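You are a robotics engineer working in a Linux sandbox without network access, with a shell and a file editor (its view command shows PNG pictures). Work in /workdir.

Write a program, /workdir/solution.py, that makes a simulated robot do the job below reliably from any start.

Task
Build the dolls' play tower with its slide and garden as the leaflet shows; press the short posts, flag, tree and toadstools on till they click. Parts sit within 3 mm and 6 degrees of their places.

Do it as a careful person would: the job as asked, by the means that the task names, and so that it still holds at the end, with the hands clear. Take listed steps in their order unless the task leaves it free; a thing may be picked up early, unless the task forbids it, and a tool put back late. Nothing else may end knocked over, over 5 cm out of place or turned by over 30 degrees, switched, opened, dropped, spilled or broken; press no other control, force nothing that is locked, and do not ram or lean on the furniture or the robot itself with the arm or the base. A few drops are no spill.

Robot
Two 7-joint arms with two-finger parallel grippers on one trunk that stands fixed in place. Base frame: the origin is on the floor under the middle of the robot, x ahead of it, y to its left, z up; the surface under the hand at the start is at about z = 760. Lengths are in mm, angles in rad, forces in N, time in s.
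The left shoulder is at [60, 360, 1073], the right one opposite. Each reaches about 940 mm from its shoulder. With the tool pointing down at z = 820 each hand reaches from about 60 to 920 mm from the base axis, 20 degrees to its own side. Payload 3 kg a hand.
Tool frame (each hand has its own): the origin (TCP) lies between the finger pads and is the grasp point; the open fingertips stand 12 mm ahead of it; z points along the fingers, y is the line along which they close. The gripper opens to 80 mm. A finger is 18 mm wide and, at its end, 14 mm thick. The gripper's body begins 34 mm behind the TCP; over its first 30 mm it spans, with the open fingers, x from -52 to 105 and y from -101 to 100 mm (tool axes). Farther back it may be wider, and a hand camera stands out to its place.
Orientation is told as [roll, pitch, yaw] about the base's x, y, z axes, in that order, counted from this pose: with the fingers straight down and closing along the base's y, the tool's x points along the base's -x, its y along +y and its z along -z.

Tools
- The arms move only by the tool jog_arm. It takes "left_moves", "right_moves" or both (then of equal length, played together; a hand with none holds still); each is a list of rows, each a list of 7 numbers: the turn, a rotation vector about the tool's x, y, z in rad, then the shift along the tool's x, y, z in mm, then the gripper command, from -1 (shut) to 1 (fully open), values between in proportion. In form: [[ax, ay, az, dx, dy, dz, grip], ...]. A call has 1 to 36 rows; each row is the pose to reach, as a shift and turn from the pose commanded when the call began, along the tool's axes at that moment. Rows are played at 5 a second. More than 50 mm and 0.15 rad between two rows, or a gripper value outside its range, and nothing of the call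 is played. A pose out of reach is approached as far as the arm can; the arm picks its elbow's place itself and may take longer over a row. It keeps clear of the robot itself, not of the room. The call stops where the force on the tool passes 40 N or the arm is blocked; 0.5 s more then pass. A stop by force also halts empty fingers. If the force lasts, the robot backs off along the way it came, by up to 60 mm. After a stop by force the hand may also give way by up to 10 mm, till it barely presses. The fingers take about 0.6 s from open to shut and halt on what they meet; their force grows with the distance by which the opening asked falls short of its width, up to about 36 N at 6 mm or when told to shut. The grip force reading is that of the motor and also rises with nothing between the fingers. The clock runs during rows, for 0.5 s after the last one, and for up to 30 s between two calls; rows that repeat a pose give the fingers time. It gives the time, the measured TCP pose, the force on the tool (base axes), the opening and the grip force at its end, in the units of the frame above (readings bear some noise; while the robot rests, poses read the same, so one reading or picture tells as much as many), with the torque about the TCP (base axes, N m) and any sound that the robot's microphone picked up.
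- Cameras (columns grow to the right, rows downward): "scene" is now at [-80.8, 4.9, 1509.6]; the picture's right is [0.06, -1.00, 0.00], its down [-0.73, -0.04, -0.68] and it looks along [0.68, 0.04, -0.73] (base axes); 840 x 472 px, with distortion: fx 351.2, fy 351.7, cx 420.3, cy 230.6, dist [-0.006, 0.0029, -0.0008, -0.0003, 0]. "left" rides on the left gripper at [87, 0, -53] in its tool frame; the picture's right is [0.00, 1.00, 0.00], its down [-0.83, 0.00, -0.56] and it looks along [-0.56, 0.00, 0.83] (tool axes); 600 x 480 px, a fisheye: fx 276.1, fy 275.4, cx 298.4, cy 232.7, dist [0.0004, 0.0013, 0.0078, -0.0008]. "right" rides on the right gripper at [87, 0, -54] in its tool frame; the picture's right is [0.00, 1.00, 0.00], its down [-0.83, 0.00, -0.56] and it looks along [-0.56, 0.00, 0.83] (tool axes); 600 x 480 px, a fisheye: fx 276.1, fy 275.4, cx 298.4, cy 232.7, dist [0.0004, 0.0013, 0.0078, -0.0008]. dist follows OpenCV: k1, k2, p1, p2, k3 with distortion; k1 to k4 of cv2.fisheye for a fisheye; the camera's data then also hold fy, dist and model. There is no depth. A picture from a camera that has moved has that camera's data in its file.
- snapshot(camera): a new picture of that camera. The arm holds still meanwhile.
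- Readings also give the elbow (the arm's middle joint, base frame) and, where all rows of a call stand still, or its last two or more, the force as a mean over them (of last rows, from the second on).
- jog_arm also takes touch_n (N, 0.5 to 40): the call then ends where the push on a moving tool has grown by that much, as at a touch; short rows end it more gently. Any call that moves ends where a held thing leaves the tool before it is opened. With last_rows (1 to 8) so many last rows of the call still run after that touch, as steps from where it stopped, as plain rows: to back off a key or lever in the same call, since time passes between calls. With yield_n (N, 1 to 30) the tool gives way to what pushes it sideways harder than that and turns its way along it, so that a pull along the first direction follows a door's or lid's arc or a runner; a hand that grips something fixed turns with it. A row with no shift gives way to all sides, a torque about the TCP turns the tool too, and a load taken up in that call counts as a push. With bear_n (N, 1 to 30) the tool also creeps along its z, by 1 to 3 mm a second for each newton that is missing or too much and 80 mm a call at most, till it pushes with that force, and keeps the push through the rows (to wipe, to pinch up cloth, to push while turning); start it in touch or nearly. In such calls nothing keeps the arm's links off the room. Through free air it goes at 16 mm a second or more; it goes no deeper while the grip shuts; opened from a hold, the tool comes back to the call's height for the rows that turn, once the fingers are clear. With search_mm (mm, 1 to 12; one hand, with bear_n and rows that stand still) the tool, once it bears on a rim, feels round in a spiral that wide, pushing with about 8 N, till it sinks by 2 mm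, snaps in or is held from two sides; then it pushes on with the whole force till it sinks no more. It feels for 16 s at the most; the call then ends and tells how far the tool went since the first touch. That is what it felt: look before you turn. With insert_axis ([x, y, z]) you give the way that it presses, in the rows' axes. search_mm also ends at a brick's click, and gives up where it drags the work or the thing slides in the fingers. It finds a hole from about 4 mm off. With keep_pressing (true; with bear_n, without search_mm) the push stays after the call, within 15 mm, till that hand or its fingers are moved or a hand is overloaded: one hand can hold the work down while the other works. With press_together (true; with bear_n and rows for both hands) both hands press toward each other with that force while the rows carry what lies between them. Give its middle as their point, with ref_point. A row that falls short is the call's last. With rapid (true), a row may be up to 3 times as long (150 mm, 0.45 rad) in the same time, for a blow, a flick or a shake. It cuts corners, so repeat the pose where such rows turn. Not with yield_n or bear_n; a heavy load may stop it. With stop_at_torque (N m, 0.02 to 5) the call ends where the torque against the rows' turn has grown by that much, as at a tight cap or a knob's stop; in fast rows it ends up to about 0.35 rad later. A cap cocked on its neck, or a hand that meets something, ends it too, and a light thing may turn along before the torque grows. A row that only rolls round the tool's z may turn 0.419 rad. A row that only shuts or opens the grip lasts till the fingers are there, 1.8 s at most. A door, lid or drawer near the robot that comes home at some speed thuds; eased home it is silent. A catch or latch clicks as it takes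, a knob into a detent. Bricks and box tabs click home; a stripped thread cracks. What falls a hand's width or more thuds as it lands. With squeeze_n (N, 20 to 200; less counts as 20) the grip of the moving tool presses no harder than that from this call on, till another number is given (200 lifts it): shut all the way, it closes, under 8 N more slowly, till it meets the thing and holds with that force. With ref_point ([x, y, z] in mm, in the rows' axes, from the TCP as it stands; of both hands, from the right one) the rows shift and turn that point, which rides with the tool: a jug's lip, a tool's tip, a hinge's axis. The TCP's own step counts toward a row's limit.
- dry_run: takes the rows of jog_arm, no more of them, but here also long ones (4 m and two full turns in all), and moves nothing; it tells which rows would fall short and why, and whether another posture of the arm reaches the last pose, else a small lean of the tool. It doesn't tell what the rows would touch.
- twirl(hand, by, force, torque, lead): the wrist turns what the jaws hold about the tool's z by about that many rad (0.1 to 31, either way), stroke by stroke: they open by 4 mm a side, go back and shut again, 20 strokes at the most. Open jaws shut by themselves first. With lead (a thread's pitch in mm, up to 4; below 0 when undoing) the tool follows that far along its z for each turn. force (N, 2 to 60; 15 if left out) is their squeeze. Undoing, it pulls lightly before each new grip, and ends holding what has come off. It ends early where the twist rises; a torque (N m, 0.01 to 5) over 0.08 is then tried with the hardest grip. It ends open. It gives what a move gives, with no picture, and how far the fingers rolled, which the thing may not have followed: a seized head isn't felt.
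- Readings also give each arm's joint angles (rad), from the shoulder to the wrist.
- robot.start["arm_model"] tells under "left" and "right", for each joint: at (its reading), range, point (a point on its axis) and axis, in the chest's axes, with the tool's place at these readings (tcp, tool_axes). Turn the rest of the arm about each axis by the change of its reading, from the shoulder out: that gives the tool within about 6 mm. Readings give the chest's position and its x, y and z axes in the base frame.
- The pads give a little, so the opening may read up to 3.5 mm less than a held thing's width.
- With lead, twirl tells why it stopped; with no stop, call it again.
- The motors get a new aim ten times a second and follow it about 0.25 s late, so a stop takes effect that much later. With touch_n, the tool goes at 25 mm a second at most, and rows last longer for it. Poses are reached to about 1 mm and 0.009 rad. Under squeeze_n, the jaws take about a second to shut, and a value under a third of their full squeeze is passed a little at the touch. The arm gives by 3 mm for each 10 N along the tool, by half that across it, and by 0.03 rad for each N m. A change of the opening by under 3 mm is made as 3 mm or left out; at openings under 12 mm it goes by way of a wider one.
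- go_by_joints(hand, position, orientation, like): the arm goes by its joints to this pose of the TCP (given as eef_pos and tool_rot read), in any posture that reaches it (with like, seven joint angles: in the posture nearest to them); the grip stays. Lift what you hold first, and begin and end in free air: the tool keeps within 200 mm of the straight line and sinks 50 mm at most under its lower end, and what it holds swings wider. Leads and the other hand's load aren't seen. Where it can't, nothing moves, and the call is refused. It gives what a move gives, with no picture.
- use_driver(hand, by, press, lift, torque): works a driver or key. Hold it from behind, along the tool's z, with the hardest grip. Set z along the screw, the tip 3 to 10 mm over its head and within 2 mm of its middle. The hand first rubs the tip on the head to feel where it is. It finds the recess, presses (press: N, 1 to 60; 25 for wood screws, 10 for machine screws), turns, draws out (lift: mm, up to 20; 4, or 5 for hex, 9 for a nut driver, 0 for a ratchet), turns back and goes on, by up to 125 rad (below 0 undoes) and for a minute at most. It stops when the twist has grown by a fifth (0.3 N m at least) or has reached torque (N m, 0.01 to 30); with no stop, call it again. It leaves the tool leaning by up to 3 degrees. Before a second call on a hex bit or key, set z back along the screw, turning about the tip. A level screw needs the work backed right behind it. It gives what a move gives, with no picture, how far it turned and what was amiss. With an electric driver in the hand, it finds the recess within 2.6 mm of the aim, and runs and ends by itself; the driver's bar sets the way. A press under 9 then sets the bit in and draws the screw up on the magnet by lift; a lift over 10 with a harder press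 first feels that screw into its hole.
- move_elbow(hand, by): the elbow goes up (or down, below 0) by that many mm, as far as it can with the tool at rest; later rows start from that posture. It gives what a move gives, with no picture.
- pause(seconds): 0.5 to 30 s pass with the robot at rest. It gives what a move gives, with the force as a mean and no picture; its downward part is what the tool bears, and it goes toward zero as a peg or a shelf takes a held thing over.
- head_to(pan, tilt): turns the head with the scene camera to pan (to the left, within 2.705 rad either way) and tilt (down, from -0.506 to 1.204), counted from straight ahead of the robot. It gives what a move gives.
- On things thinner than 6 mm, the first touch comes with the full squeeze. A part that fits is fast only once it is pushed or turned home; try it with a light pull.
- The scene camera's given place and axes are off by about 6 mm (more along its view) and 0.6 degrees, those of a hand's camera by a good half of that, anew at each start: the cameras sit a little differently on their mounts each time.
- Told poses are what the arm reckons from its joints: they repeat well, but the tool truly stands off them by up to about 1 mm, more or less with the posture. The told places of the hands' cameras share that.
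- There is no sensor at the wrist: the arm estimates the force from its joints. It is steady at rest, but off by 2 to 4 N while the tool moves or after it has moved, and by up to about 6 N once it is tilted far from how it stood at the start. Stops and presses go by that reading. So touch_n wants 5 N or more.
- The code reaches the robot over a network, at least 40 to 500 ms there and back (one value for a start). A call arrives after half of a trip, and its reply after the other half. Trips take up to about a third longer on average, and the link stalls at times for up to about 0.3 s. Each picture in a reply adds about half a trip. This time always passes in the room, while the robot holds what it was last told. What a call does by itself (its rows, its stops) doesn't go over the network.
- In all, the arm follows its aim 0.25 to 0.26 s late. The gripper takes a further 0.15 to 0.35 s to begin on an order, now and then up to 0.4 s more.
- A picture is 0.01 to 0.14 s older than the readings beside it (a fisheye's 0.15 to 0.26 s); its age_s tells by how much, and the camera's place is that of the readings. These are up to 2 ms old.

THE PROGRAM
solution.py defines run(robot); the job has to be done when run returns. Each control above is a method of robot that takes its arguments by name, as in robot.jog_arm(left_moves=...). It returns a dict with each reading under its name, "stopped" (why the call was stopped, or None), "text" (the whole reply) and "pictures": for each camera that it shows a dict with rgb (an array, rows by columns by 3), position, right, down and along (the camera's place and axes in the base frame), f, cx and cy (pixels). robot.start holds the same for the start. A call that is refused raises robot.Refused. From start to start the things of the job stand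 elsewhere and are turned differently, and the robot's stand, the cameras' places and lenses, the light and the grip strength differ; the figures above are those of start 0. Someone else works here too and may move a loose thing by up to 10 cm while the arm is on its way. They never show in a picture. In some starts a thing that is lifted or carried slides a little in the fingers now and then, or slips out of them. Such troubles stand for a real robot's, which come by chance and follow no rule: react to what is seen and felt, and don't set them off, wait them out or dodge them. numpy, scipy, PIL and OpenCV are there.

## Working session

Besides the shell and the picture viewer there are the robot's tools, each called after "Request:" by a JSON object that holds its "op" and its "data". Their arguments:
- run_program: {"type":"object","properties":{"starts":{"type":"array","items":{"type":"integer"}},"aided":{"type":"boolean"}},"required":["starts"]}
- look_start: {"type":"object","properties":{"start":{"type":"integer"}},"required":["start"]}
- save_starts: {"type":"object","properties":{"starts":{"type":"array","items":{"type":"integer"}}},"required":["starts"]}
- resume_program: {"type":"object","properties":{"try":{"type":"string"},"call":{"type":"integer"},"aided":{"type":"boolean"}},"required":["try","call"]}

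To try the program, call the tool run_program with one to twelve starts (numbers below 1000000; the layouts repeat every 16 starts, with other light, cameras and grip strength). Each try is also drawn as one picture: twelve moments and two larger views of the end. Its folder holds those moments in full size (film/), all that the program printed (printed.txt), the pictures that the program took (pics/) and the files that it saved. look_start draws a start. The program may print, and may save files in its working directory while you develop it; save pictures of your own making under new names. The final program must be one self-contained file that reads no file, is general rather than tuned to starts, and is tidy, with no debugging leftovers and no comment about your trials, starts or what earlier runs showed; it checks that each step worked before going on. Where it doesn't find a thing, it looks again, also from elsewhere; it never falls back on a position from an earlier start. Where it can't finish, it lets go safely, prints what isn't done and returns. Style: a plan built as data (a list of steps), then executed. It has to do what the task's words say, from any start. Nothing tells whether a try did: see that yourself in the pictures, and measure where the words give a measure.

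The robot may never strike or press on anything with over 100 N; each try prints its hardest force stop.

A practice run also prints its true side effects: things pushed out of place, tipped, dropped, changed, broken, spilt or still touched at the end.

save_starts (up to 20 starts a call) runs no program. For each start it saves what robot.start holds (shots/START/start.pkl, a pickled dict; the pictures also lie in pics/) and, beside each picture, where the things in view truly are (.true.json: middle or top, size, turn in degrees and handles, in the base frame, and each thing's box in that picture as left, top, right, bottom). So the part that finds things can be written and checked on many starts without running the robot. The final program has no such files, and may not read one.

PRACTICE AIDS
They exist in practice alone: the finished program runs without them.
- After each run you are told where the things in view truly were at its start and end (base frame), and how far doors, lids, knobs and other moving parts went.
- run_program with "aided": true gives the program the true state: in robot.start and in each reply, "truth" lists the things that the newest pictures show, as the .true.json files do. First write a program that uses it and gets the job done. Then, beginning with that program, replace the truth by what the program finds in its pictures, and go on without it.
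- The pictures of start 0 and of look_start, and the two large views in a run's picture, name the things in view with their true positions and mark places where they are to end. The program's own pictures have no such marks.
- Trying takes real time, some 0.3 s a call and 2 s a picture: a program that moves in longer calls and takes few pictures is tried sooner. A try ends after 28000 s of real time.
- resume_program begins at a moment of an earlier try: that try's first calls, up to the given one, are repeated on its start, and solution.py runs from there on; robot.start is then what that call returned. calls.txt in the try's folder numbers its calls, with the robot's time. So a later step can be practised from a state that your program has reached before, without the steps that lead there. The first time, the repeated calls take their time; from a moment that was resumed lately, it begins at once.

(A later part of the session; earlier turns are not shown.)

```bash
cd /workdir; cat src/g_survey.py src/h_hands.py
```

```text
# ---------------------------------------------------------------------------
# Moving about and looking
# ---------------------------------------------------------------------------

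# Views round a place: the spin and tilt of the hand (degrees) and the camera's distance.
CALIBRATION_VIEWS = [(0, 0, 260), (75, 25, 215), (0, -18, 290), (-85, 5, 250), (-170, 32, 200), (-170, 0, 250)]
SEARCH_VIEWS = [(75, 0, 210), (0, 5, 210), (-85, 0, 210), (-170, 10, 210)]
# Where the hands look out from, ahead and to their own side: at first, and if that was not enough.
LOOKOUTS, MORE_LOOKOUTS = [(540, 330), (620, 110)], [(760, 330), (420, 200)]
# Where a hand looks at a tray from: ahead of its middle, to the hand's own side and above the table.
TRAY_VIEWS = [(-100, -30, 220), (-30, 110, 290), (120, 90, 290), (90, -40, 220)]
# With more parts missing than this, the survey is made afresh.
FEW_PARTS = 3
# The pictures tell the table's height no better than this; within it, the told height holds.
HEIGHT_DOUBT = 3.5
# How far the tool may truly stand from its told pose.
POSTURE_SLACK = (0.6, 0.6, 0.6, 0.0015, 0.0015, 0.0015)


class Surveyor:
    """Moves the hands freely and keeps the table's state up to date."""

    def __init__(self, robot):
        self.arms = [Arm(robot, "left"), Arm(robot, "right")]
        self.table = Table()
        self.hold = None

    def upright(self, arm, x, y, height):
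        """The pose with the fingers down at a height above the table, as nearly as the arm reaches."""
        return arm.drawn_in(arm.posed(np.array([x, y, self.table.height + height]), -UP, 0.0))

    def cross(self, arm, goal):
        hold = self.hold
        arm.raise_elbow()
        if hold and hold.arm is arm:
            arm.move(Planner(self.table, hold.part).route(arm, goal, hold.width, hold.load), 30)
        else:
            arm.move(Planner(self.table).route(arm, goal, arm.opening), 38)
        arm.raise_elbow()

    def travel(self, arm, goal):
        """Takes a hand, with what it holds, to a pose in free air, and first unwinds the arm high up if it needs that."""
        if arm.wound:
            neutral = self.upright(arm, NEUTRAL_HAND[0], arm.side * NEUTRAL_HAND[1], 380)
            with suppress(Trouble):
                self.cross(arm, neutral)
            with suppress(Trouble):
                if arm.pose[2, 3] > neutral[2, 3] - 80:
                    arm.unwind(neutral)
        self.cross(arm, goal)

    def look(self, arm):
        view = arm.look()
        if self.hold:
            self.hold.part.pose = self.hold.pose
        return view

    def glance(self, arm, pose):
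        """A view from a pose, or from as near to it as the hand gets."""
        planner = Planner(self.table)
        for _ in range(12):
            if min(planner.room(arm, pose, FULL_OPENING)) > 20 + 40 * bool(self.hold):
                break
            pose = arm.drawn_in(shift(z=20) @ pose)
        with suppress(Trouble):
            self.travel(arm, pose)
        return self.look(arm)

    def look_round(self, arm, place, outlooks):
        self.call_up(arm)
        return [self.glance(arm, arm.outlook(place, away, spin * DEG, tilt * DEG)) for spin, tilt, away in outlooks]

    def park(self, arm):
        rest = self.upright(arm, PARKED_HAND[0], arm.side * PARKED_HAND[1], 340)
        if distance(arm.pose, rest) > 20:
            self.travel(arm, rest)

    def call_up(self, arm):
        """Gets the other hand out of the way."""
        for other in self.arms:
            if other is not arm:
                self.park(other)

    def nearest_arm(self, place):
        return self.hold.arm if self.hold else min(self.arms, key=lambda arm: np.linalg.norm(arm.shoulder - place))

    def look_out(self, lookouts):
        views = []
        for x, y in lookouts:
            for arm in sorted(self.arms, key=lambda arm: -abs(arm.pose[1, 3])):
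                if abs(y) < 250:
                    self.call_up(arm)
                views.append(self.glance(arm, self.upright(arm, x, arm.side * y, 330)))
        return views

    def find_base(self, find, views):
        """Lets a function find the plate or the trays in the views, adding more views if it does not."""
        if not find(views):
            views += self.look_out(MORE_LOOKOUTS)
            find(views)

    def calibrate(self, arm, views):
        """Finds how the camera really sits on the hand, from the finger pads and the plate in these views."""
        table = self.table
        for leeway, reaches in ((3.0, (20, 12, 6, 3)), (0.02, (4, 3, 2))):
            plate, mount = table.level(table.plate.pose), arm.mount
            sights = table.sights(views, PLATE, plate)
            pads = [(view, pad, "dark", []) for view in views for pad in OPEN_PADS]

            def poses_at(values):
                camera, moved = arm.camera @ mount @ nudge(values[:6]), varied(PLATE, plate, values[6:12])
                slack = dict(zip(views, values[12:].reshape(-1, 6)))
                seen = {view: inverse(view.tool @ nudge(slack[view]) @ camera) @ moved for view in views}
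                return [seen[sight[0]] for sight in sights] + [inverse(camera)] * len(pads)

            sigmas = (3, 3, 4, 0.007, 0.007, 0.007) + (8, 8, leeway, 0.001, 0.001, 0.05) + POSTURE_SLACK * len(views)
            result = fit(sights + pads, poses_at, sigmas, reaches)
            if result.share < 0.65:
                raise Trouble("the views of the plate do not agree")
            arm.mount = mount @ nudge(result.values[:6])
            table.plate.pose = varied(PLATE, plate, result.values[6:12])
            if abs(result.values[8]) > HEIGHT_DOUBT:
                table.height = table.plate.pose[2, 3]
        trace(arm.name, arm.mount[:3, 3], rotation_vector(arm.mount) / DEG, round(result.share, 2), table.plate.pose[:3, 3])

    def view_tray(self, tray):
        (x, y, _), arm = tray.middle, self.nearest_arm(tray.middle)
        self.call_up(arm)
        views = [self.glance(arm, self.upright(arm, x + ahead, y + arm.side * outward, height))
                 for ahead, outward, height in TRAY_VIEWS]
        self.table.measure_tray(views, tray)
        return views

    def take_stock(self, tray_views):
        """Adds the parts of the kit that show best on the trays, clear of the rims."""
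        table = self.table
        for kind, _ in KIT:
            found = [(result.score, pose) for tray, views in tray_views.items()
                     for pose, result in table.search(views, kind, tray.covers) if tray.outside(pose[:3, 3]) < -10]
            for _, pose in sorted(found, key=lambda option: -option[0]):
                if table.missing(kind) and not table.overlaps(kind, pose):
                    table.parts.append(Thing(kind, pose))

    def survey(self):
        """Finds the plate, the trays, the parts and what stands round them."""
        table, views = self.table, self.look_out(LOOKOUTS)
        self.find_base(table.find_plate, views)
        if not table.plate:
            raise Trouble("the plate is not to be seen")
        for arm in self.arms:
            views += self.look_round(arm, table.plate.middle, CALIBRATION_VIEWS)
            self.calibrate(arm, views[-len(CALIBRATION_VIEWS):])
        self.find_base(table.find_trays, views)
        tray_views = {tray: self.view_tray(tray) for tray in sorted(table.trays, key=lambda tray: tray.middle[1])}
        self.take_stock(tray_views)
        views = sum(tray_views.values(), views)
        table.map_clutter(views)
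        table.map_bare_spots(views)
        table.holders = [(part.kind, part.pose) for part in table.parts if part.kind.holder]

    def prepare(self):
        """Surveys the table, afresh if the views do not agree or much is missing. The rest counts as lost."""
        for attempts_left in (2, 1, 0):
            self.table = table = Table()
            try:
                self.survey()
                if sum(table.missing(kind) for kind, _ in KIT) <= FEW_PARTS:
                    break
            except Trouble as trouble:
                if not attempts_left:
                    raise
                print(f"survey: {trouble}")
        for kind, _ in KIT:
            table.parts += [Thing(kind, shift(*table.plate.middle[:2], 0), lost=True) for _ in range(table.missing(kind))]

    def search_at(self, place):
        views = self.look_round(self.nearest_arm(place), place, SEARCH_VIEWS)
        for view in views:
            view.narrow_white = True
        for tray in self.table.trays:
            if tray.outside(place) < 40:
                self.table.measure_tray(views, tray)
        return views

    def seek(self, thing, place, tried):
        """Looks for a lost thing round a place, and more closely where there is a sign of it. Gives the views if it is found."""
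        table = self.table
        views = self.search_at(place)
        pose, result = table.fitted(views, thing.kind, thing.pose, without=thing)
        if result.sure and table.accept(thing, pose, result):
            trace("still there", thing.kind.name)
            return views
        if thing is table.plate:
            return any(table.accept(thing, *found) for found in table.search(views, PLATE)) and views
        if not thing.kind.pale:
            for pose, result in table.search(views, thing.kind, around(place, 200), without=thing):
                if result.sure and result.share > 0.75 and table.accept(thing, pose, result):
                    trace("upright", thing.kind.name, pose[:3, 3], round(result.share, 2))
                    return views
        for spot in table.clues(views, thing, place):
            if all(np.linalg.norm(spot - other) > 15 for other in tried):
                tried.append(spot)
                close = views if np.linalg.norm((spot - place)[:2]) < 45 else self.search_at(spot)
                if table.locate(close, thing, spot):
                    return close
        return None

    def find(self, thing):
        """Looks for a lost thing round its last place, then over the rest of the work, and last for a faint sign where it was."""
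        table, tried = self.table, []
        sides = [table.plate.middle + offset for offset in ([-220, 170, 0], [-220, -170, 0], [130, 0, 0])]
        places = [base.middle for base in table.trays + [table.plate]] + sides
        thing.searches += 1
        for x, y, _ in [thing.middle] + sorted(places, key=lambda place: np.linalg.norm(place - thing.middle)):
            views = self.seek(thing, np.array([x, y, table.height + 20]), tried)
            if views:
                with suppress(Changed):
                    table.review(views[1], self.others(thing))
                return
        views = self.search_at(np.array([*thing.middle[:2], table.height + 20]))
        pose, result = table.fitted(views, thing.kind, thing.pose, without=thing)
        trace("faint", thing.kind.name, round(result.share, 2), round(result.filled, 2), round(result.matched))
        if result.faint:
            table.accept(thing, pose, result)

    def others(self, *without):
        """The things on the table, but for these and what is held."""
        return [thing for thing in self.table.things if thing not in without and not (self.hold and thing is self.hold.part)]


# ---------------------------------------------------------------------------
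# Taking a part and setting it down
# ---------------------------------------------------------------------------

# How far a part may sit from its pose in the hand: as taken, after it has sunk or swung too, and with the fingers open.
AS_TAKEN = (1, 0.7, 0.8, 0.01, 0.012, 0.03)
SUNK = (1.5, 0.7, 8, 0.01, 0.02, 0.03)
SWUNG = (3, 0.7, 6, 0.02, 0.25, 0.05)
CLINGING = (5, 5, 3, 0.03, 0.03, 0.03)
SWINGS = [(0, 0, z, 0, angle, 0) for z in (0, -10) for angle in (0, 0.35, -0.35, 0.7, -0.7)]
# How far the plate, and the parts that take another, may show from their poses.
PLATE_SEEN = (4, 4, 0.5, 0.002, 0.002, 0.03)
HOST_SEEN = (1.5, 1.5, 0.5, 0.004, 0.004, 0.02)
# Places to try round a seat: toward the camera, where it judges worst, and across.
PECKS = [(0, 0, 0)] + [(sign * x, sign * y, 0) for x, y in ((1.8, 0), (0.9, 1.4), (0.9, -1.4), (3.6, 0), (0, 2.8), (2.7, 1.4),
                                                            (2.7, -1.4), (1.8, 2.8), (1.8, -2.8)) for sign in (1, -1)]
IN_SEAT = 3.5
# A hand that turns by so much while it feels for the way in has sunk on one side of the part only.
TIPPED = 0.045
CLICK_FORCES = (18, 27, 33)
# After so many setbacks in one grip, a part is just laid down.
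HOPELESS = 4
CLOSE_VIEWS = [(75, 0, 170), (0, 0, 170), (-85, 5, 170), (-170, 5, 170)]


@dataclass
class Hold:
    """A part between the fingers."""
    arm: Arm
    part: Thing
    grip: Grip
    inside: np.ndarray        # the part's pose in the tool's frame
    taken: np.ndarray         # that pose when it was taken, or when it was last seen to have slid
    setbacks: int = 0

    @property
    def pose(self):
        return self.arm.pose @ self.inside

    @property
    def width(self):
        return self.grip.pinch.width

    @property
    def load(self):
        return apply(self.inside, self.part.kind.solid.surface[::3])

    @property
    def firm(self):
        """Whether the fingers still stand as far apart as the part is wide."""
        return self.arm.width > max(self.width - 4, 0.5 * self.width)

    def tool_for(self, seat, height):
        """The tool's pose at which the part stands at a height over a seat."""
        return shift(z=height) @ aligned(self.part.kind, seat, self.pose) @ inverse(self.inside)


class Handler(Surveyor):
    """Picks and places parts under the eye of the hand's camera."""

    aim = None                # the reach that a hand is on its way to

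    def approach(self, part, reach):
        """Brings the open hand to a part, measuring on the way where it lies."""
        table, arm, self.aim = self.table, reach.arm, reach
        part.pose = reach.part
        relative = inverse(part.pose) @ reach.tool
        self.call_up(arm)
        arm.opening = reach.grip.opening
        ready = reach.tool @ STAND_OFF
        way = Planner(table).way_out(arm, ready, 60, arm.opening)
        self.travel(arm, way.pop())
        views = [self.look(arm)]
        table.review(views[-1], table.things)
        arm.ease(way + [part.pose @ relative @ STAND_OFF])
        views.append(self.look(arm))
        table.review(views[-1], [part])
        pose, result = table.fitted(views, part.kind, part.pose, (3, 3, 0.6, 0.003, 0.003, 0.1), (6, 3, 2), part)
        trace("part", result.values.round(2), round(result.share, 2), round(result.filled, 2), round(result.matched))
        if result.good:
            part.pose = aligned(part.kind, pose, reach.part)
        elif result.filled < 0.35 or len(part.missed_from) < 2:
            part.miss(views[-1])
            part.lost = True
            raise Trouble(f"the {part.kind.name} does not show clearly")
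        part.missed_from.clear()
< truncated lines 317-338 >
..., inside, inside, HOPELESS)

    def lift(self):
        hold = self.hold
        hold.part.pose = hold.pose
        hold.arm.ease([shift(z=self.table.depth(hold.part) + LIFT) @ hold.arm.pose], 8)

    def inspect_hold(self, view):
        """Measures how the part sits between the fingers."""
        hold, kind = self.hold, self.hold.part.kind
        to_camera = inverse(view.pose) @ view.tool
        sights = self.table.sights([view], kind, view.tool @ hold.inside, hold.part)

        def inside(values):
            return hold.taken @ hold.grip.frame @ nudge(values) @ inverse(hold.grip.frame)

        def fitted(sigmas, reaches, start=None):
            return fit(sights, lambda values: [to_camera @ inside(values)] * len(sights), sigmas, reaches, start, 0.6)

        result = firm = fitted(AS_TAKEN, (6, 3, 2))
        for sigmas, start in [(SUNK, None)] + [(SWUNG, start) for start in SWINGS]:
            if start is None or not result.sure and not (kind.pale and result.good):
                other = fitted(sigmas, (30, 14, 6, 3, 2), start)
                if (other.against(result.values) > 8 + 2 * result.against(other.values)
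                        and other.share > max(result.share - 0.03, min(2 * firm.share, 0.55)) and other.filled > result.filled - 0.1):
                    result = other
        trace("hold", *[f"{r.values[:3].round(1)} {(r.values[3:] / DEG).round(1)} {r.share:.2f} {r.filled:.2f} {r.matched:.0f}" for r in [firm] + [result] * (result is not firm)], "SLID" * (result is not firm))
        if not hold.firm or result.share < 0.28:
            raise Trouble("the part is not seen between the fingers")
        hold.inside = inside(result.values)
        if result is not firm:
            hold.taken = hold.inside
        hold.part.pose = hold.pose

    def measure_plate(self, views):
        """Brings the plate's pose up to date. Gives the shift by which the views show it off that level pose."""
        table = self.table
        table.review(views[-1], [table.plate])
        pose, result = table.fitted(views, PLATE, table.plate.pose, PLATE_SEEN, (10, 5, 3, 2))
        trace("plate", result.values[:3], result.values[3:] / DEG, round(result.share, 2), round(result.matched))
        if not result.good and result.sought > 80 and table.plate.miss(views[-1]):
            raise Changed("the plate is not where it was")
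        if not result.good or result.sought < 80:
            return np.eye(4)
        table.move_plate(pose)
        return pose @ inverse(table.plate.pose)

    def find_seat(self, views, step):
        """Where the part has to go, as the plate and the parts that take it show in the views."""
        table = self.table
        seat = self.measure_plate(views) @ table.seat(step)
        sights, poses = [], []
        for host in table.parts:
            if host.step and host.kind is step.host:
                found = table.sights(views, host.kind, host.pose, host)
                sights += found
                poses += [inverse(table.seat(step)) @ host.pose] * len(found)
        if not sights:
            return seat

        def poses_at(values):
            return [inverse(sight[0].pose) @ seat @ nudge(values) @ pose for sight, pose in zip(sights, poses)]

        result = fit(sights, poses_at, HOST_SEEN, (10, 6, 3, 2))
        trace("host", result.values[:3], result.values[3:] / DEG, round(result.share, 2), round(result.matched))
        return seat @ nudge(result.values)

    def carry(self, move):
        """Brings the held part to just over its goal, measuring both on the way. Gives the goal's pose."""
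        hold, step, self.aim = self.hold, move.step, move.put
        arm, kind, travel = hold.arm, hold.part.kind, move.travel
        ready = shift(z=travel + LIFT) @ move.put.tool
        way = Planner(self.table, hold.part).way_out(arm, ready, 35, hold.width, hold.load)
        self.travel(arm, way[-1])
        views, goal = [], move.put.part
        for height in (None, travel + LIFT, travel + 4):
            if height:
                arm.ease([hold.tool_for(goal, height)], 12)
            views = views[-1:] + [self.look(arm)]
            self.inspect_hold(views[-1])
            if not height:
                self.table.review(views[-1], self.others())
            if step:
                goal = self.find_seat(views, step)
            trace("off", (hold.pose - goal)[:3, 3], round(offset_between(kind, goal, hold.pose)[1] / DEG, 1))
            tool = hold.tool_for(goal, 0)
            if not arm.reaches(tool, 5) or Planner(self.table, hold.part).room(arm, tool, hold.grip.opening)[0] < -2:
                raise Trouble("the hand has no room with the part as it sits in the fingers")
        return goal

    def line_up(self, seat, height):
        """Brings the held part exactly over a seat, coming down to it each time so that the joints rest alike."""
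        hold = self.hold
        for _ in range(3):
            goal = hold.tool_for(seat, height)
            if np.linalg.norm((hold.pose - seat)[:2, 3]) < 0.35 and angle_between(goal, hold.arm.pose) < 0.007:
                break
            hold.arm.move([shift(z=5) @ goal, goal], 10)
        trace("lined", (hold.pose - seat)[:3, 3], round(angle_between(goal, hold.arm.pose) / DEG, 1))

    def sink(self, seat):
        """Lowers the held part till it touches. Gives its height over the seat."""
        hold = self.hold
        hold.arm.push(-UP * (max((hold.pose - seat)[2, 3], 0) + 6), 6)
        trace("sunk", (hold.pose - seat)[:3, 3], hold.arm.force)
        return (hold.pose - seat)[2, 3]

    def feel(self, seat, radius):
        """Lets the held part, which is in touch, feel round for its way in. Gives its height over the seat."""
        arm = self.hold.arm
        before = arm.pose
        arm.play([before] * 2, bear_n=10, search_mm=radius, insert_axis=[float(v) for v in -before[2, :3]])
        trace("search", radius, (self.hold.pose - seat)[:3, 3], arm.reply["stopped"])
        if angle_between(before, arm.pose) > TIPPED:
            raise Trouble("the part has tipped over a rim")
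        return self.sink(seat)

    def insert(self, seat, travel):
        """Lets the held part down into its seat; where it meets a rim, tries round about and then feels for it."""
        arm, lowest, highest = self.hold.arm, math.inf, travel
        across = turn(z=heading(arm.pose))
        for peck in PECKS:
            self.line_up(shift(*apply(across, peck)) @ seat, travel + 4)
            height = self.sink(seat)
            highest = max(highest, height)
            home = IN_SEAT + min(highest - travel, 4)
            if home < height < lowest - 0.4:
                lowest = height
                arm.press(12)
                height = self.sink(seat)
                if home < height < highest - 1.2:
                    height = self.feel(seat, 2)
            if height < home:
                return
        self.line_up(seat, travel + 4)
        if self.sink(seat) > home and self.feel(seat, 5) > home:
            raise Trouble("the part does not go in")

    def click(self, arm, heard_before):
        """Presses harder and harder till a click is heard. Tells whether one was."""
        for force in CLICK_FORCES:
            if arm.clicks == heard_before:
                z0 = arm.pose[2, 3]  # dev
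                arm.press(force)
                trace("pressed", force, round(arm.pose[2, 3] - z0, 1), arm.force)
        return arm.clicks > heard_before

    def centre(self, step):
        """Shifts the seated part, and with it the loose posts under it, to stand plumb over its place on the plate."""
        arm, error = self.hold.arm, (self.table.seat(step) - self.hold.pose)[:3, 3] * [1, 1, 0]
        if np.linalg.norm(error) > 1:
            arm.push(error * min(2.5 / np.linalg.norm(error), 1), 6)
            trace("centred", error, (self.table.seat(step) - self.hold.pose)[:3, 3])

    def release(self):
        """Opens the fingers and draws them back; if the part comes along, grips it again. Gives a view from there."""
        hold, self.hold = self.hold, None
        arm, part = hold.arm, hold.part
        arm.grip(hold.grip.opening)
        arm.ease([arm.pose @ STAND_OFF])
        view = self.look(arm)
        _, stayed = self.table.fitted([view], part.kind, part.pose, SEATED, without=part)
        _, came = self.table.fitted([view], part.kind, hold.pose, CLINGING, (24, 12, 6, 3, 2), part)
        trace("released", *[f"{r.share:.2f} {r.filled:.2f} {r.matched:.0f}" for r in (stayed, came)])
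        if came.good and came.score > stayed.score and not part.clicked:
            arm.grip(0)
            if hold.firm:
                self.hold = hold
                raise Changed(f"the {part.kind.name} clings to a finger")
            arm.grip(hold.grip.opening)
        return view

    def place(self, move):
        hold, step = self.hold, move.step
        arm, part = hold.arm, hold.part
        goal, heard_before = self.carry(move), arm.clicks
        if move.travel:
            self.insert(goal, move.travel)
        else:
            self.sink(goal)
        if step and step.clicks:
            part.clicked = self.click(arm, heard_before)
        elif step:
            arm.press(9)
        if step and step.sways:
            self.centre(step)
        part.pose, part.doubt = aligned(part.kind, goal, hold.pose), 2.0
        view = self.release()
        if step:
            self.check_seat(part, step, arm, [view, self.look_across(arm, part)])
        elif lean(goal) > 0.01:
            part.pose, part.lost, part.laid_out = self.table.settled(part.kind, part.pose), True, True
        else:
            self.table.review(view, [part])

    def verdicts(self, views, placed):
        """Measures the (part, step) pairs that should be in their seats. Tells for each part in view whether it is."""
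        table, found = self.table, {}
        offset = self.measure_plate(views)
        for part, step in placed:
            seat = aligned(part.kind, table.seat(step), part.pose)
            _, result = table.fitted(views, part.kind, offset @ seat, SEATED, (14, 8, 4, 2), part)
            trace("placed", step.name, result.values[:3], result.values[3:] / DEG, round(result.share, 2), round(result.filled, 2), round(result.matched), "plate", table.plate.pose[:3, 3])
            shows = result.good or result.filled > 0.6 and (part.clicked or part.kind.pale and result.faint)
            if result.sought > 60:
                pose = table.perched(views, part, offset @ seat, varied(part.kind, seat, result.values))
                found[part] = table.sits(replace(part, pose=pose, lost=not shows), step)
        return found

    def check_seat(self, part, step, arm, views):
        """Makes sure that a part sits in its seat: by these views, or else by more from all round."""
        table = self.table
        part.pose = aligned(part.kind, table.seat(step), part.pose)
        first = self.verdicts(views, [(part, step)]).get(part)
        if not first:
            views = self.look_round(arm, part.middle, CLOSE_VIEWS)
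            if not self.verdicts(views, [(part, step)]).get(part, first is None):
                pose, result = table.fitted(views, part.kind, part.pose, ANYHOW, (16, 8, 4, 2), part)
                part.step, part.pose, part.lost = None, table.perched(views, part, part.pose, pose), not result.good
                raise Trouble(f"the {part.kind.name} does not sit in its place")
        part.pose = aligned(part.kind, table.seat(step), part.pose)

    def look_across(self, arm, part):
        """A view of a part that the hand has just left, from a quarter turn round."""
        spin = arm.spin(arm.pose) / DEG
        return self.look_round(arm, part.middle, [(spin - math.copysign(85, spin + 45), 5, 170)])[0]

    def press_home(self, part, step):
        """Presses with the fingertips on a part that stands in its seat but has not clicked."""
        planner = Planner(self.table, part)
        reaches = [planner.reach(arm, grip, part.kind, part.pose, LIFT) for arm in self.arms for grip in presses(part.kind)]
        reach = min(filter(None, reaches), key=lambda reach: reach.cost + reach.grip.cost, default=None)
        if not reach:
            raise Trouble(f"no hand can press on the {part.kind.name}")
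        arm, heard_before = reach.arm, reach.arm.clicks
        self.approach(part, reach)
        arm.push(-UP * 14, 6)
        part.clicked = self.click(arm, heard_before)
        arm.ease([arm.pose @ STAND_OFF])
        self.check_seat(part, step, arm, [self.look(arm), self.look_across(arm, part)])

    def lay_down(self):
        """Lays the held part on a bare piece of the table, leaning the hand where that helps to right it."""
        hold, table = self.hold, self.table
        arm, part = hold.arm, hold.part
        planner, held = Planner(table, part), np.vstack([hold.load, *hand_corners(hold.width)])
        options = []
        for tilt in np.arange(-30, 61, 15) * DEG:
            attitude = turn(y=-tilt) @ FINGERS_DOWN
            lowest = apply(attitude, held)[:, 2].min()
            fall = apply(attitude, hold.load)[:, 2].min() - lowest
            merit = 8 * lean(part.kind.toppled(attitude @ hold.inside)) + fall / 4 + abs(tilt)
            for (cost, spot), yaw in product(table.free_spots(part)[:5], np.arange(8) * math.pi / 4):
                pose = turn(z=yaw) @ attitude
                pose[:3, 3] = spot - [*apply(pose @ hold.inside, part.kind.solid.middle)[:2], lowest - 5]
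                options.append((merit + cost + planner.strain(arm, pose, hold.grip.opening, 50, math.inf), pose))
        cost, pose = min(options, key=lambda option: option[0], default=(math.inf, None))
        if cost < math.inf:
            self.travel(arm, shift(z=50) @ pose)
        arm.touch(arm.path([shift(z=table.height - 10 - apply(arm.pose, held)[:, 2].min()) @ arm.pose], 3.0), 6)
        part.pose, part.lost, part.laid_out = hold.pose, True, False
        self.release()
        part.pose = table.settled(part.kind, part.pose)

    def recover(self, trouble):
        """Brings the hand that was at work into a safe state and sees what has become of the things near it."""
        hold, aim, self.aim = self.hold, self.aim, None
        if aim and not isinstance(trouble, Changed) and LEFT_THE_TOOL not in str(trouble):
            aim.arm.failures.append(aim.tool)
            if hold:
                hold.setbacks += 1
        if hold:
            hold.arm.grip(0)
            if hold.firm:
                self.lift()
                return
            self.hold, part = None, hold.part
            part.pose, part.lost = shift(z=self.table.height - hold.pose[2, 3]) @ hold.pose, True
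        if aim:
            arm = aim.arm
            arm.grip(aim.grip.opening)
            if min(Planner(self.table).room(arm, arm.pose, arm.opening)) < 12:
                arm.ease([arm.pose @ STAND_OFF])
            self.table.review(self.look(arm), self.others())
```

```bash
cd /workdir; sed -n 78,112p src/h_hands.py; cat src/i_builder.py
```

```text
        pose, result = table.fitted(views, part.kind, part.pose, (3, 3, 0.6, 0.003, 0.003, 0.1), (6, 3, 2), part)
        trace("part", result.values.round(2), round(result.share, 2), round(result.filled, 2), round(result.matched))
        if result.good:
            part.pose = aligned(part.kind, pose, reach.part)
        elif result.filled < 0.35 or len(part.missed_from) < 2:
            part.miss(views[-1])
            part.lost = True
            raise Trouble(f"the {part.kind.name} does not show clearly")
        part.missed_from.clear()
        tool = part.pose @ relative
        arm.ease([tool @ shift(z=-36), tool], 8)

    def pick(self, part, take):
        arm, grip = take.arm, take.grip
        self.approach(part, take)
        arm.grip(0)
        if abs(arm.width + 0.5 - grip.pinch.width) > min(3.5, 0.6 * grip.pinch.width):
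            raise Trouble(f"the fingers shut to {arm.width:.1f} mm")
        x, _, z = apply(inverse(arm.pose) @ part.pose, grip.pinch.point) - apply(inverse(grip.tool), grip.pinch.point)
        inside = shift(x, 0, z) @ inverse(grip.tool)
        self.hold, part.clicked, part.laid_out = Hold(arm, part, grip, inside, inside), False, False

    def snatch(self, part, take):
        """Takes a part by whatever comes between the pads, which serves only to lay it down elsewhere."""
        arm = take.arm
        self.approach(part, take)
        arm.grip(0)
        if arm.width < 1.5:
            raise Trouble("the fingers shut on nothing")
        inside = inverse(arm.pose) @ part.pose
        self.hold = Hold(arm, part, replace(take.grip, pinch=Pinch((0, 0, 0), arm.width + 0.5)), inside, inside, HOPELESS)

    def lift(self):
        hold = self.hold
        hold.part.pose = hold.pose
# ---------------------------------------------------------------------------
# Carrying out the plan
# ---------------------------------------------------------------------------

DETOUR_COST = 3.5
AWKWARD_COST, WORST_COST = 35.0, 60.0
ATTEMPTS = 16
REPAIRS = 2
OVERVIEWS = [(0, -10, 260), (75, 0, 260), (-85, 0, 260), (-170, 5, 260)]


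class Stuck(Exception):
    """The job cannot go on."""


class Builder(Handler):
    """Chooses the moves for each step and sees them through."""

    def loose(self, kind=None):
        return [part for part in self.table.parts if not (part.step or part.lost) and kind in (None, part.kind)]

    def in_the_way(self, step):
        return [part for part in self.others() if part in self.loose() and self.table.blocks(part, step)]

    def next_step(self, kind):
        return next(step for step in self.open_steps() if step.kind is kind)

    def open_steps(self):
        return [step for step in PLAN if not any(part.step is step for part in self.table.parts)]

    def set_aside(self, part, bound, away_from=None):
        """The best move that stands a part where it can be taken to its seat later, or None."""
        table, best, steps, step = self.table, None, self.open_steps(), self.next_step(part.kind)
        now, later = Planner(table, part), Planner(table, part, ahead=steps[:steps.index(step)])
        for cost, stand, depth in table.stands(part):
            if distance(stand, part.pose) < 15 or (away_from is not None and distance(stand, away_from) < 140):
                continue
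            move = now.transfer(self.arms, part, stand, depth, bound - cost)
            onward = move and later.transfer(self.arms, Thing(part.kind, stand), table.seat(step), step.travel,
                                             bound - cost - move.cost)
            if onward:
                best = move
                best.cost = bound = cost + move.cost + onward.cost
        return best

    def forward(self, part, step, bound):
        """The best move that brings a part to its seat, or else to a stand on the way there, or None."""
        move = Planner(self.table, part).transfer(self.arms, part, self.table.seat(step), step.travel, bound)
        if move:
            move.step, bound = step, move.cost
        return bound > DETOUR_COST and self.set_aside(part, bound - DETOUR_COST) or move

    def make_way(self, part, step, bound):
        """The best move that sets aside another part which is in the way of this one, or None."""
        best, seat = None, self.table.seat(step)
        for other in self.loose():
            if other is not part and min(distance(other.pose, part.pose), distance(other.pose, seat)) < 140:
                freed = Planner(self.table, part, other).transfer(self.arms, part, seat, step.travel, bound)
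                move = freed and self.set_aside(other, bound - freed.cost, part.pose)
                if move:
                    best = move
                    best.cost = bound = move.cost + freed.cost
        return best

    def lay_out(self, part, step):
        """The move that lays a part in the open, righted as far as may be and so that it can be taken on, or None."""
        planner = Planner(self.table, part)
        moves = list(islice(planner.lay_outs(self.arms, part), 8))
        for move in moves:
            if self.forward(Thing(part.kind, self.table.settled(part.kind, move.put.part)), step, AWKWARD_COST):
                return move
        if moves:
            return moves[0]
        take = planner.grab(self.arms, part)
        if take:
            return Move(part, take, None, take.cost, 0.0)
        gaps = {other: part.kind.solid.gap(apply(inverse(part.pose) @ other.pose, other.kind.solid.surface)).min()
                for other in self.loose() if other is not part}
        neighbours = sorted((other for other in gaps if gaps[other] < 40), key=gaps.get)
        return next(filter(None, (self.set_aside(other, WORST_COST, part.pose) for other in neighbours)), None)

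    def next_move(self, step):
        """The move that does the step, or one that leads up to it."""
        best, bound, parts = None, WORST_COST, self.in_the_way(step)
        for part in parts:
            if len(parts) > 1 or part.kind is not step.kind:
                move = self.set_aside(part, AWKWARD_COST, self.table.seat(step)) or self.lay_out(part, self.next_step(part.kind))
                if move:
                    return move
        parts = [part for part in parts if part.kind is step.kind] or self.loose(step.kind)
        for plan, extra in ((self.forward, 0), (self.make_way, DETOUR_COST)):
            for part in parts:
                move = bound > extra and plan(part, step, bound - extra)
                if move:
                    best, bound = move, move.cost + (0 if move.step else DETOUR_COST)
        for part in parts:
            if bound > AWKWARD_COST and (not best or lean(part.pose) > 0.1 and not part.laid_out):
                best = self.lay_out(part, step) or best
        if not best:
            for part in parts:
                part.lost = True
            raise Trouble("no hand can bring the part to its place")
        return best

    def onward_move(self, step):
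        """The move that brings the held part to its seat or else aside, in the grip that it has now, or None."""
        table, hold = self.table, self.hold
        part, best, bound = hold.part, None, WORST_COST
        goals = [(DETOUR_COST + 6 + cost, stand, depth, None) for cost, stand, depth in table.stands(part) if hold.setbacks < HOPELESS]
        if part.kind is step.kind and hold.setbacks < HOPELESS - 1 and not self.in_the_way(step):
            goals.insert(0, (0.0, table.seat(step), step.travel, step))
        planner, grip = Planner(table, part), replace(hold.grip, tool=inverse(hold.inside))
        for cost, goal, travel, its_step in goals:
            put = planner.reach(hold.arm, grip, part.kind, goal, travel + LIFT, bound - cost)
            if put:
                bound = cost + put.cost
                best = Move(part, None, put, bound, travel, its_step)
        return best

    def find_lost(self, kind):
        """Looks once for each thing that has gone missing, and again for those that are needed now."""
        for thing in sorted(self.table.things, key=lambda thing: (thing.kind is not PLATE, thing.kind is not kind)):
            needed = thing.kind is PLATE or (thing.kind is kind and not self.loose(kind))
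            while thing.lost and (thing.kind is PLATE or not self.hold) and thing.searches < (2 if needed else 1):
                self.find(thing)
        if self.table.plate.lost or not (self.hold or self.loose(kind)):
            raise Stuck(f"the {PLATE.name if self.table.plate.lost else kind.name} is not to be found")

    def advance(self, step):
        """Does the next thing that the step needs."""
        self.find_lost(step.kind)
        seated = [part for part in self.loose(step.kind) if self.table.sits(part, step)]
        if self.hold:
            move = self.onward_move(step)
            trace("=>", move and move.step and move.step.name, move and round(move.cost, 1))
            self.place(move) if move else self.lay_down()
        elif not seated:
            move = self.next_move(step)
            trace("==", move.part.kind.name, move.step and move.step.name, move.take.arm.name, round(math.acos(-move.take.tool[2, 2]) / DEG), move.put and round(math.acos(-move.put.tool[2, 2]) / DEG), move.put and move.take.grip.pinch.point, round(move.cost, 1))
            self.pick(move.part, move.take) if move.put else self.snatch(move.part, move.take)
            self.lift()
            self.place(move) if move.put else self.lay_down()
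        else:
            part = seated[0]
            for _ in range(2):
                if step.clicks and not part.clicked:
                    self.press_home(part, step)
            part.step, part.pose = step, aligned(part.kind, self.table.seat(step), part.pose)
        self.aim = None

    def carry_out(self, step):
        for _ in range(ATTEMPTS):
            if step not in self.open_steps():
                return
            try:
                self.advance(step)
            except Trouble as trouble:
                print(f"{step.name}: {trouble}")
                trace("TROUBLE", trouble)
                with suppress(Trouble):
                    self.recover(trouble)
        if step in self.open_steps():
            raise Stuck(f"{step.name} did not work")

    def inspect(self):
        """Looks at the tower from all round and opens again the steps whose parts are out of place and within reach."""
        table = self.table
        middle = table.plate.middle + 70 * UP
        arm = self.nearest_arm(middle)
        views = self.look_round(arm, middle, OVERVIEWS)
        built = [part for part in table.parts if part.step]
        covered = [SANDPIT] + [part.step.host for part in built] + [RAILING for part in built if part.kind is ROOF]
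        with suppress(Changed):
            for part, sits in self.verdicts(views, [(part, part.step) for part in built if part.kind not in covered]).items():
                if not sits:
                    with suppress(Trouble):
                        self.check_seat(part, part.step, arm, views)

    def build(self):
        """Carries out the plan, going back to any step that an inspection opens again."""
        for count, step in enumerate(PLAN, 1):
            self.carry_out(step)
            for _ in range(REPAIRS * step.inspected):
                self.inspect()
                undone = [step for step in self.open_steps() if step in PLAN[:count]]
                if not undone:
                    break
                for again in undone:
                    self.carry_out(again)

    def finish(self):
        """Lets go of what is held and takes the hands clear."""
        with suppress(Trouble):
            if self.hold:
                self.lay_down()
        for arm in sorted(self.arms, key=lambda arm: -abs(arm.pose[1, 3])):
            with suppress(Trouble):
                self.park(arm)


def run(robot):
    builder = Builder(robot)
    try:
        builder.prepare()
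        builder.build()
    except (Trouble, Stuck) as trouble:
        print(f"Stopped: {trouble}")
    builder.finish()
    undone = [step.name for step in builder.open_steps()]
    print(f"Not done: {', '.join(undone)}" if undone else "The play tower is built.")
```

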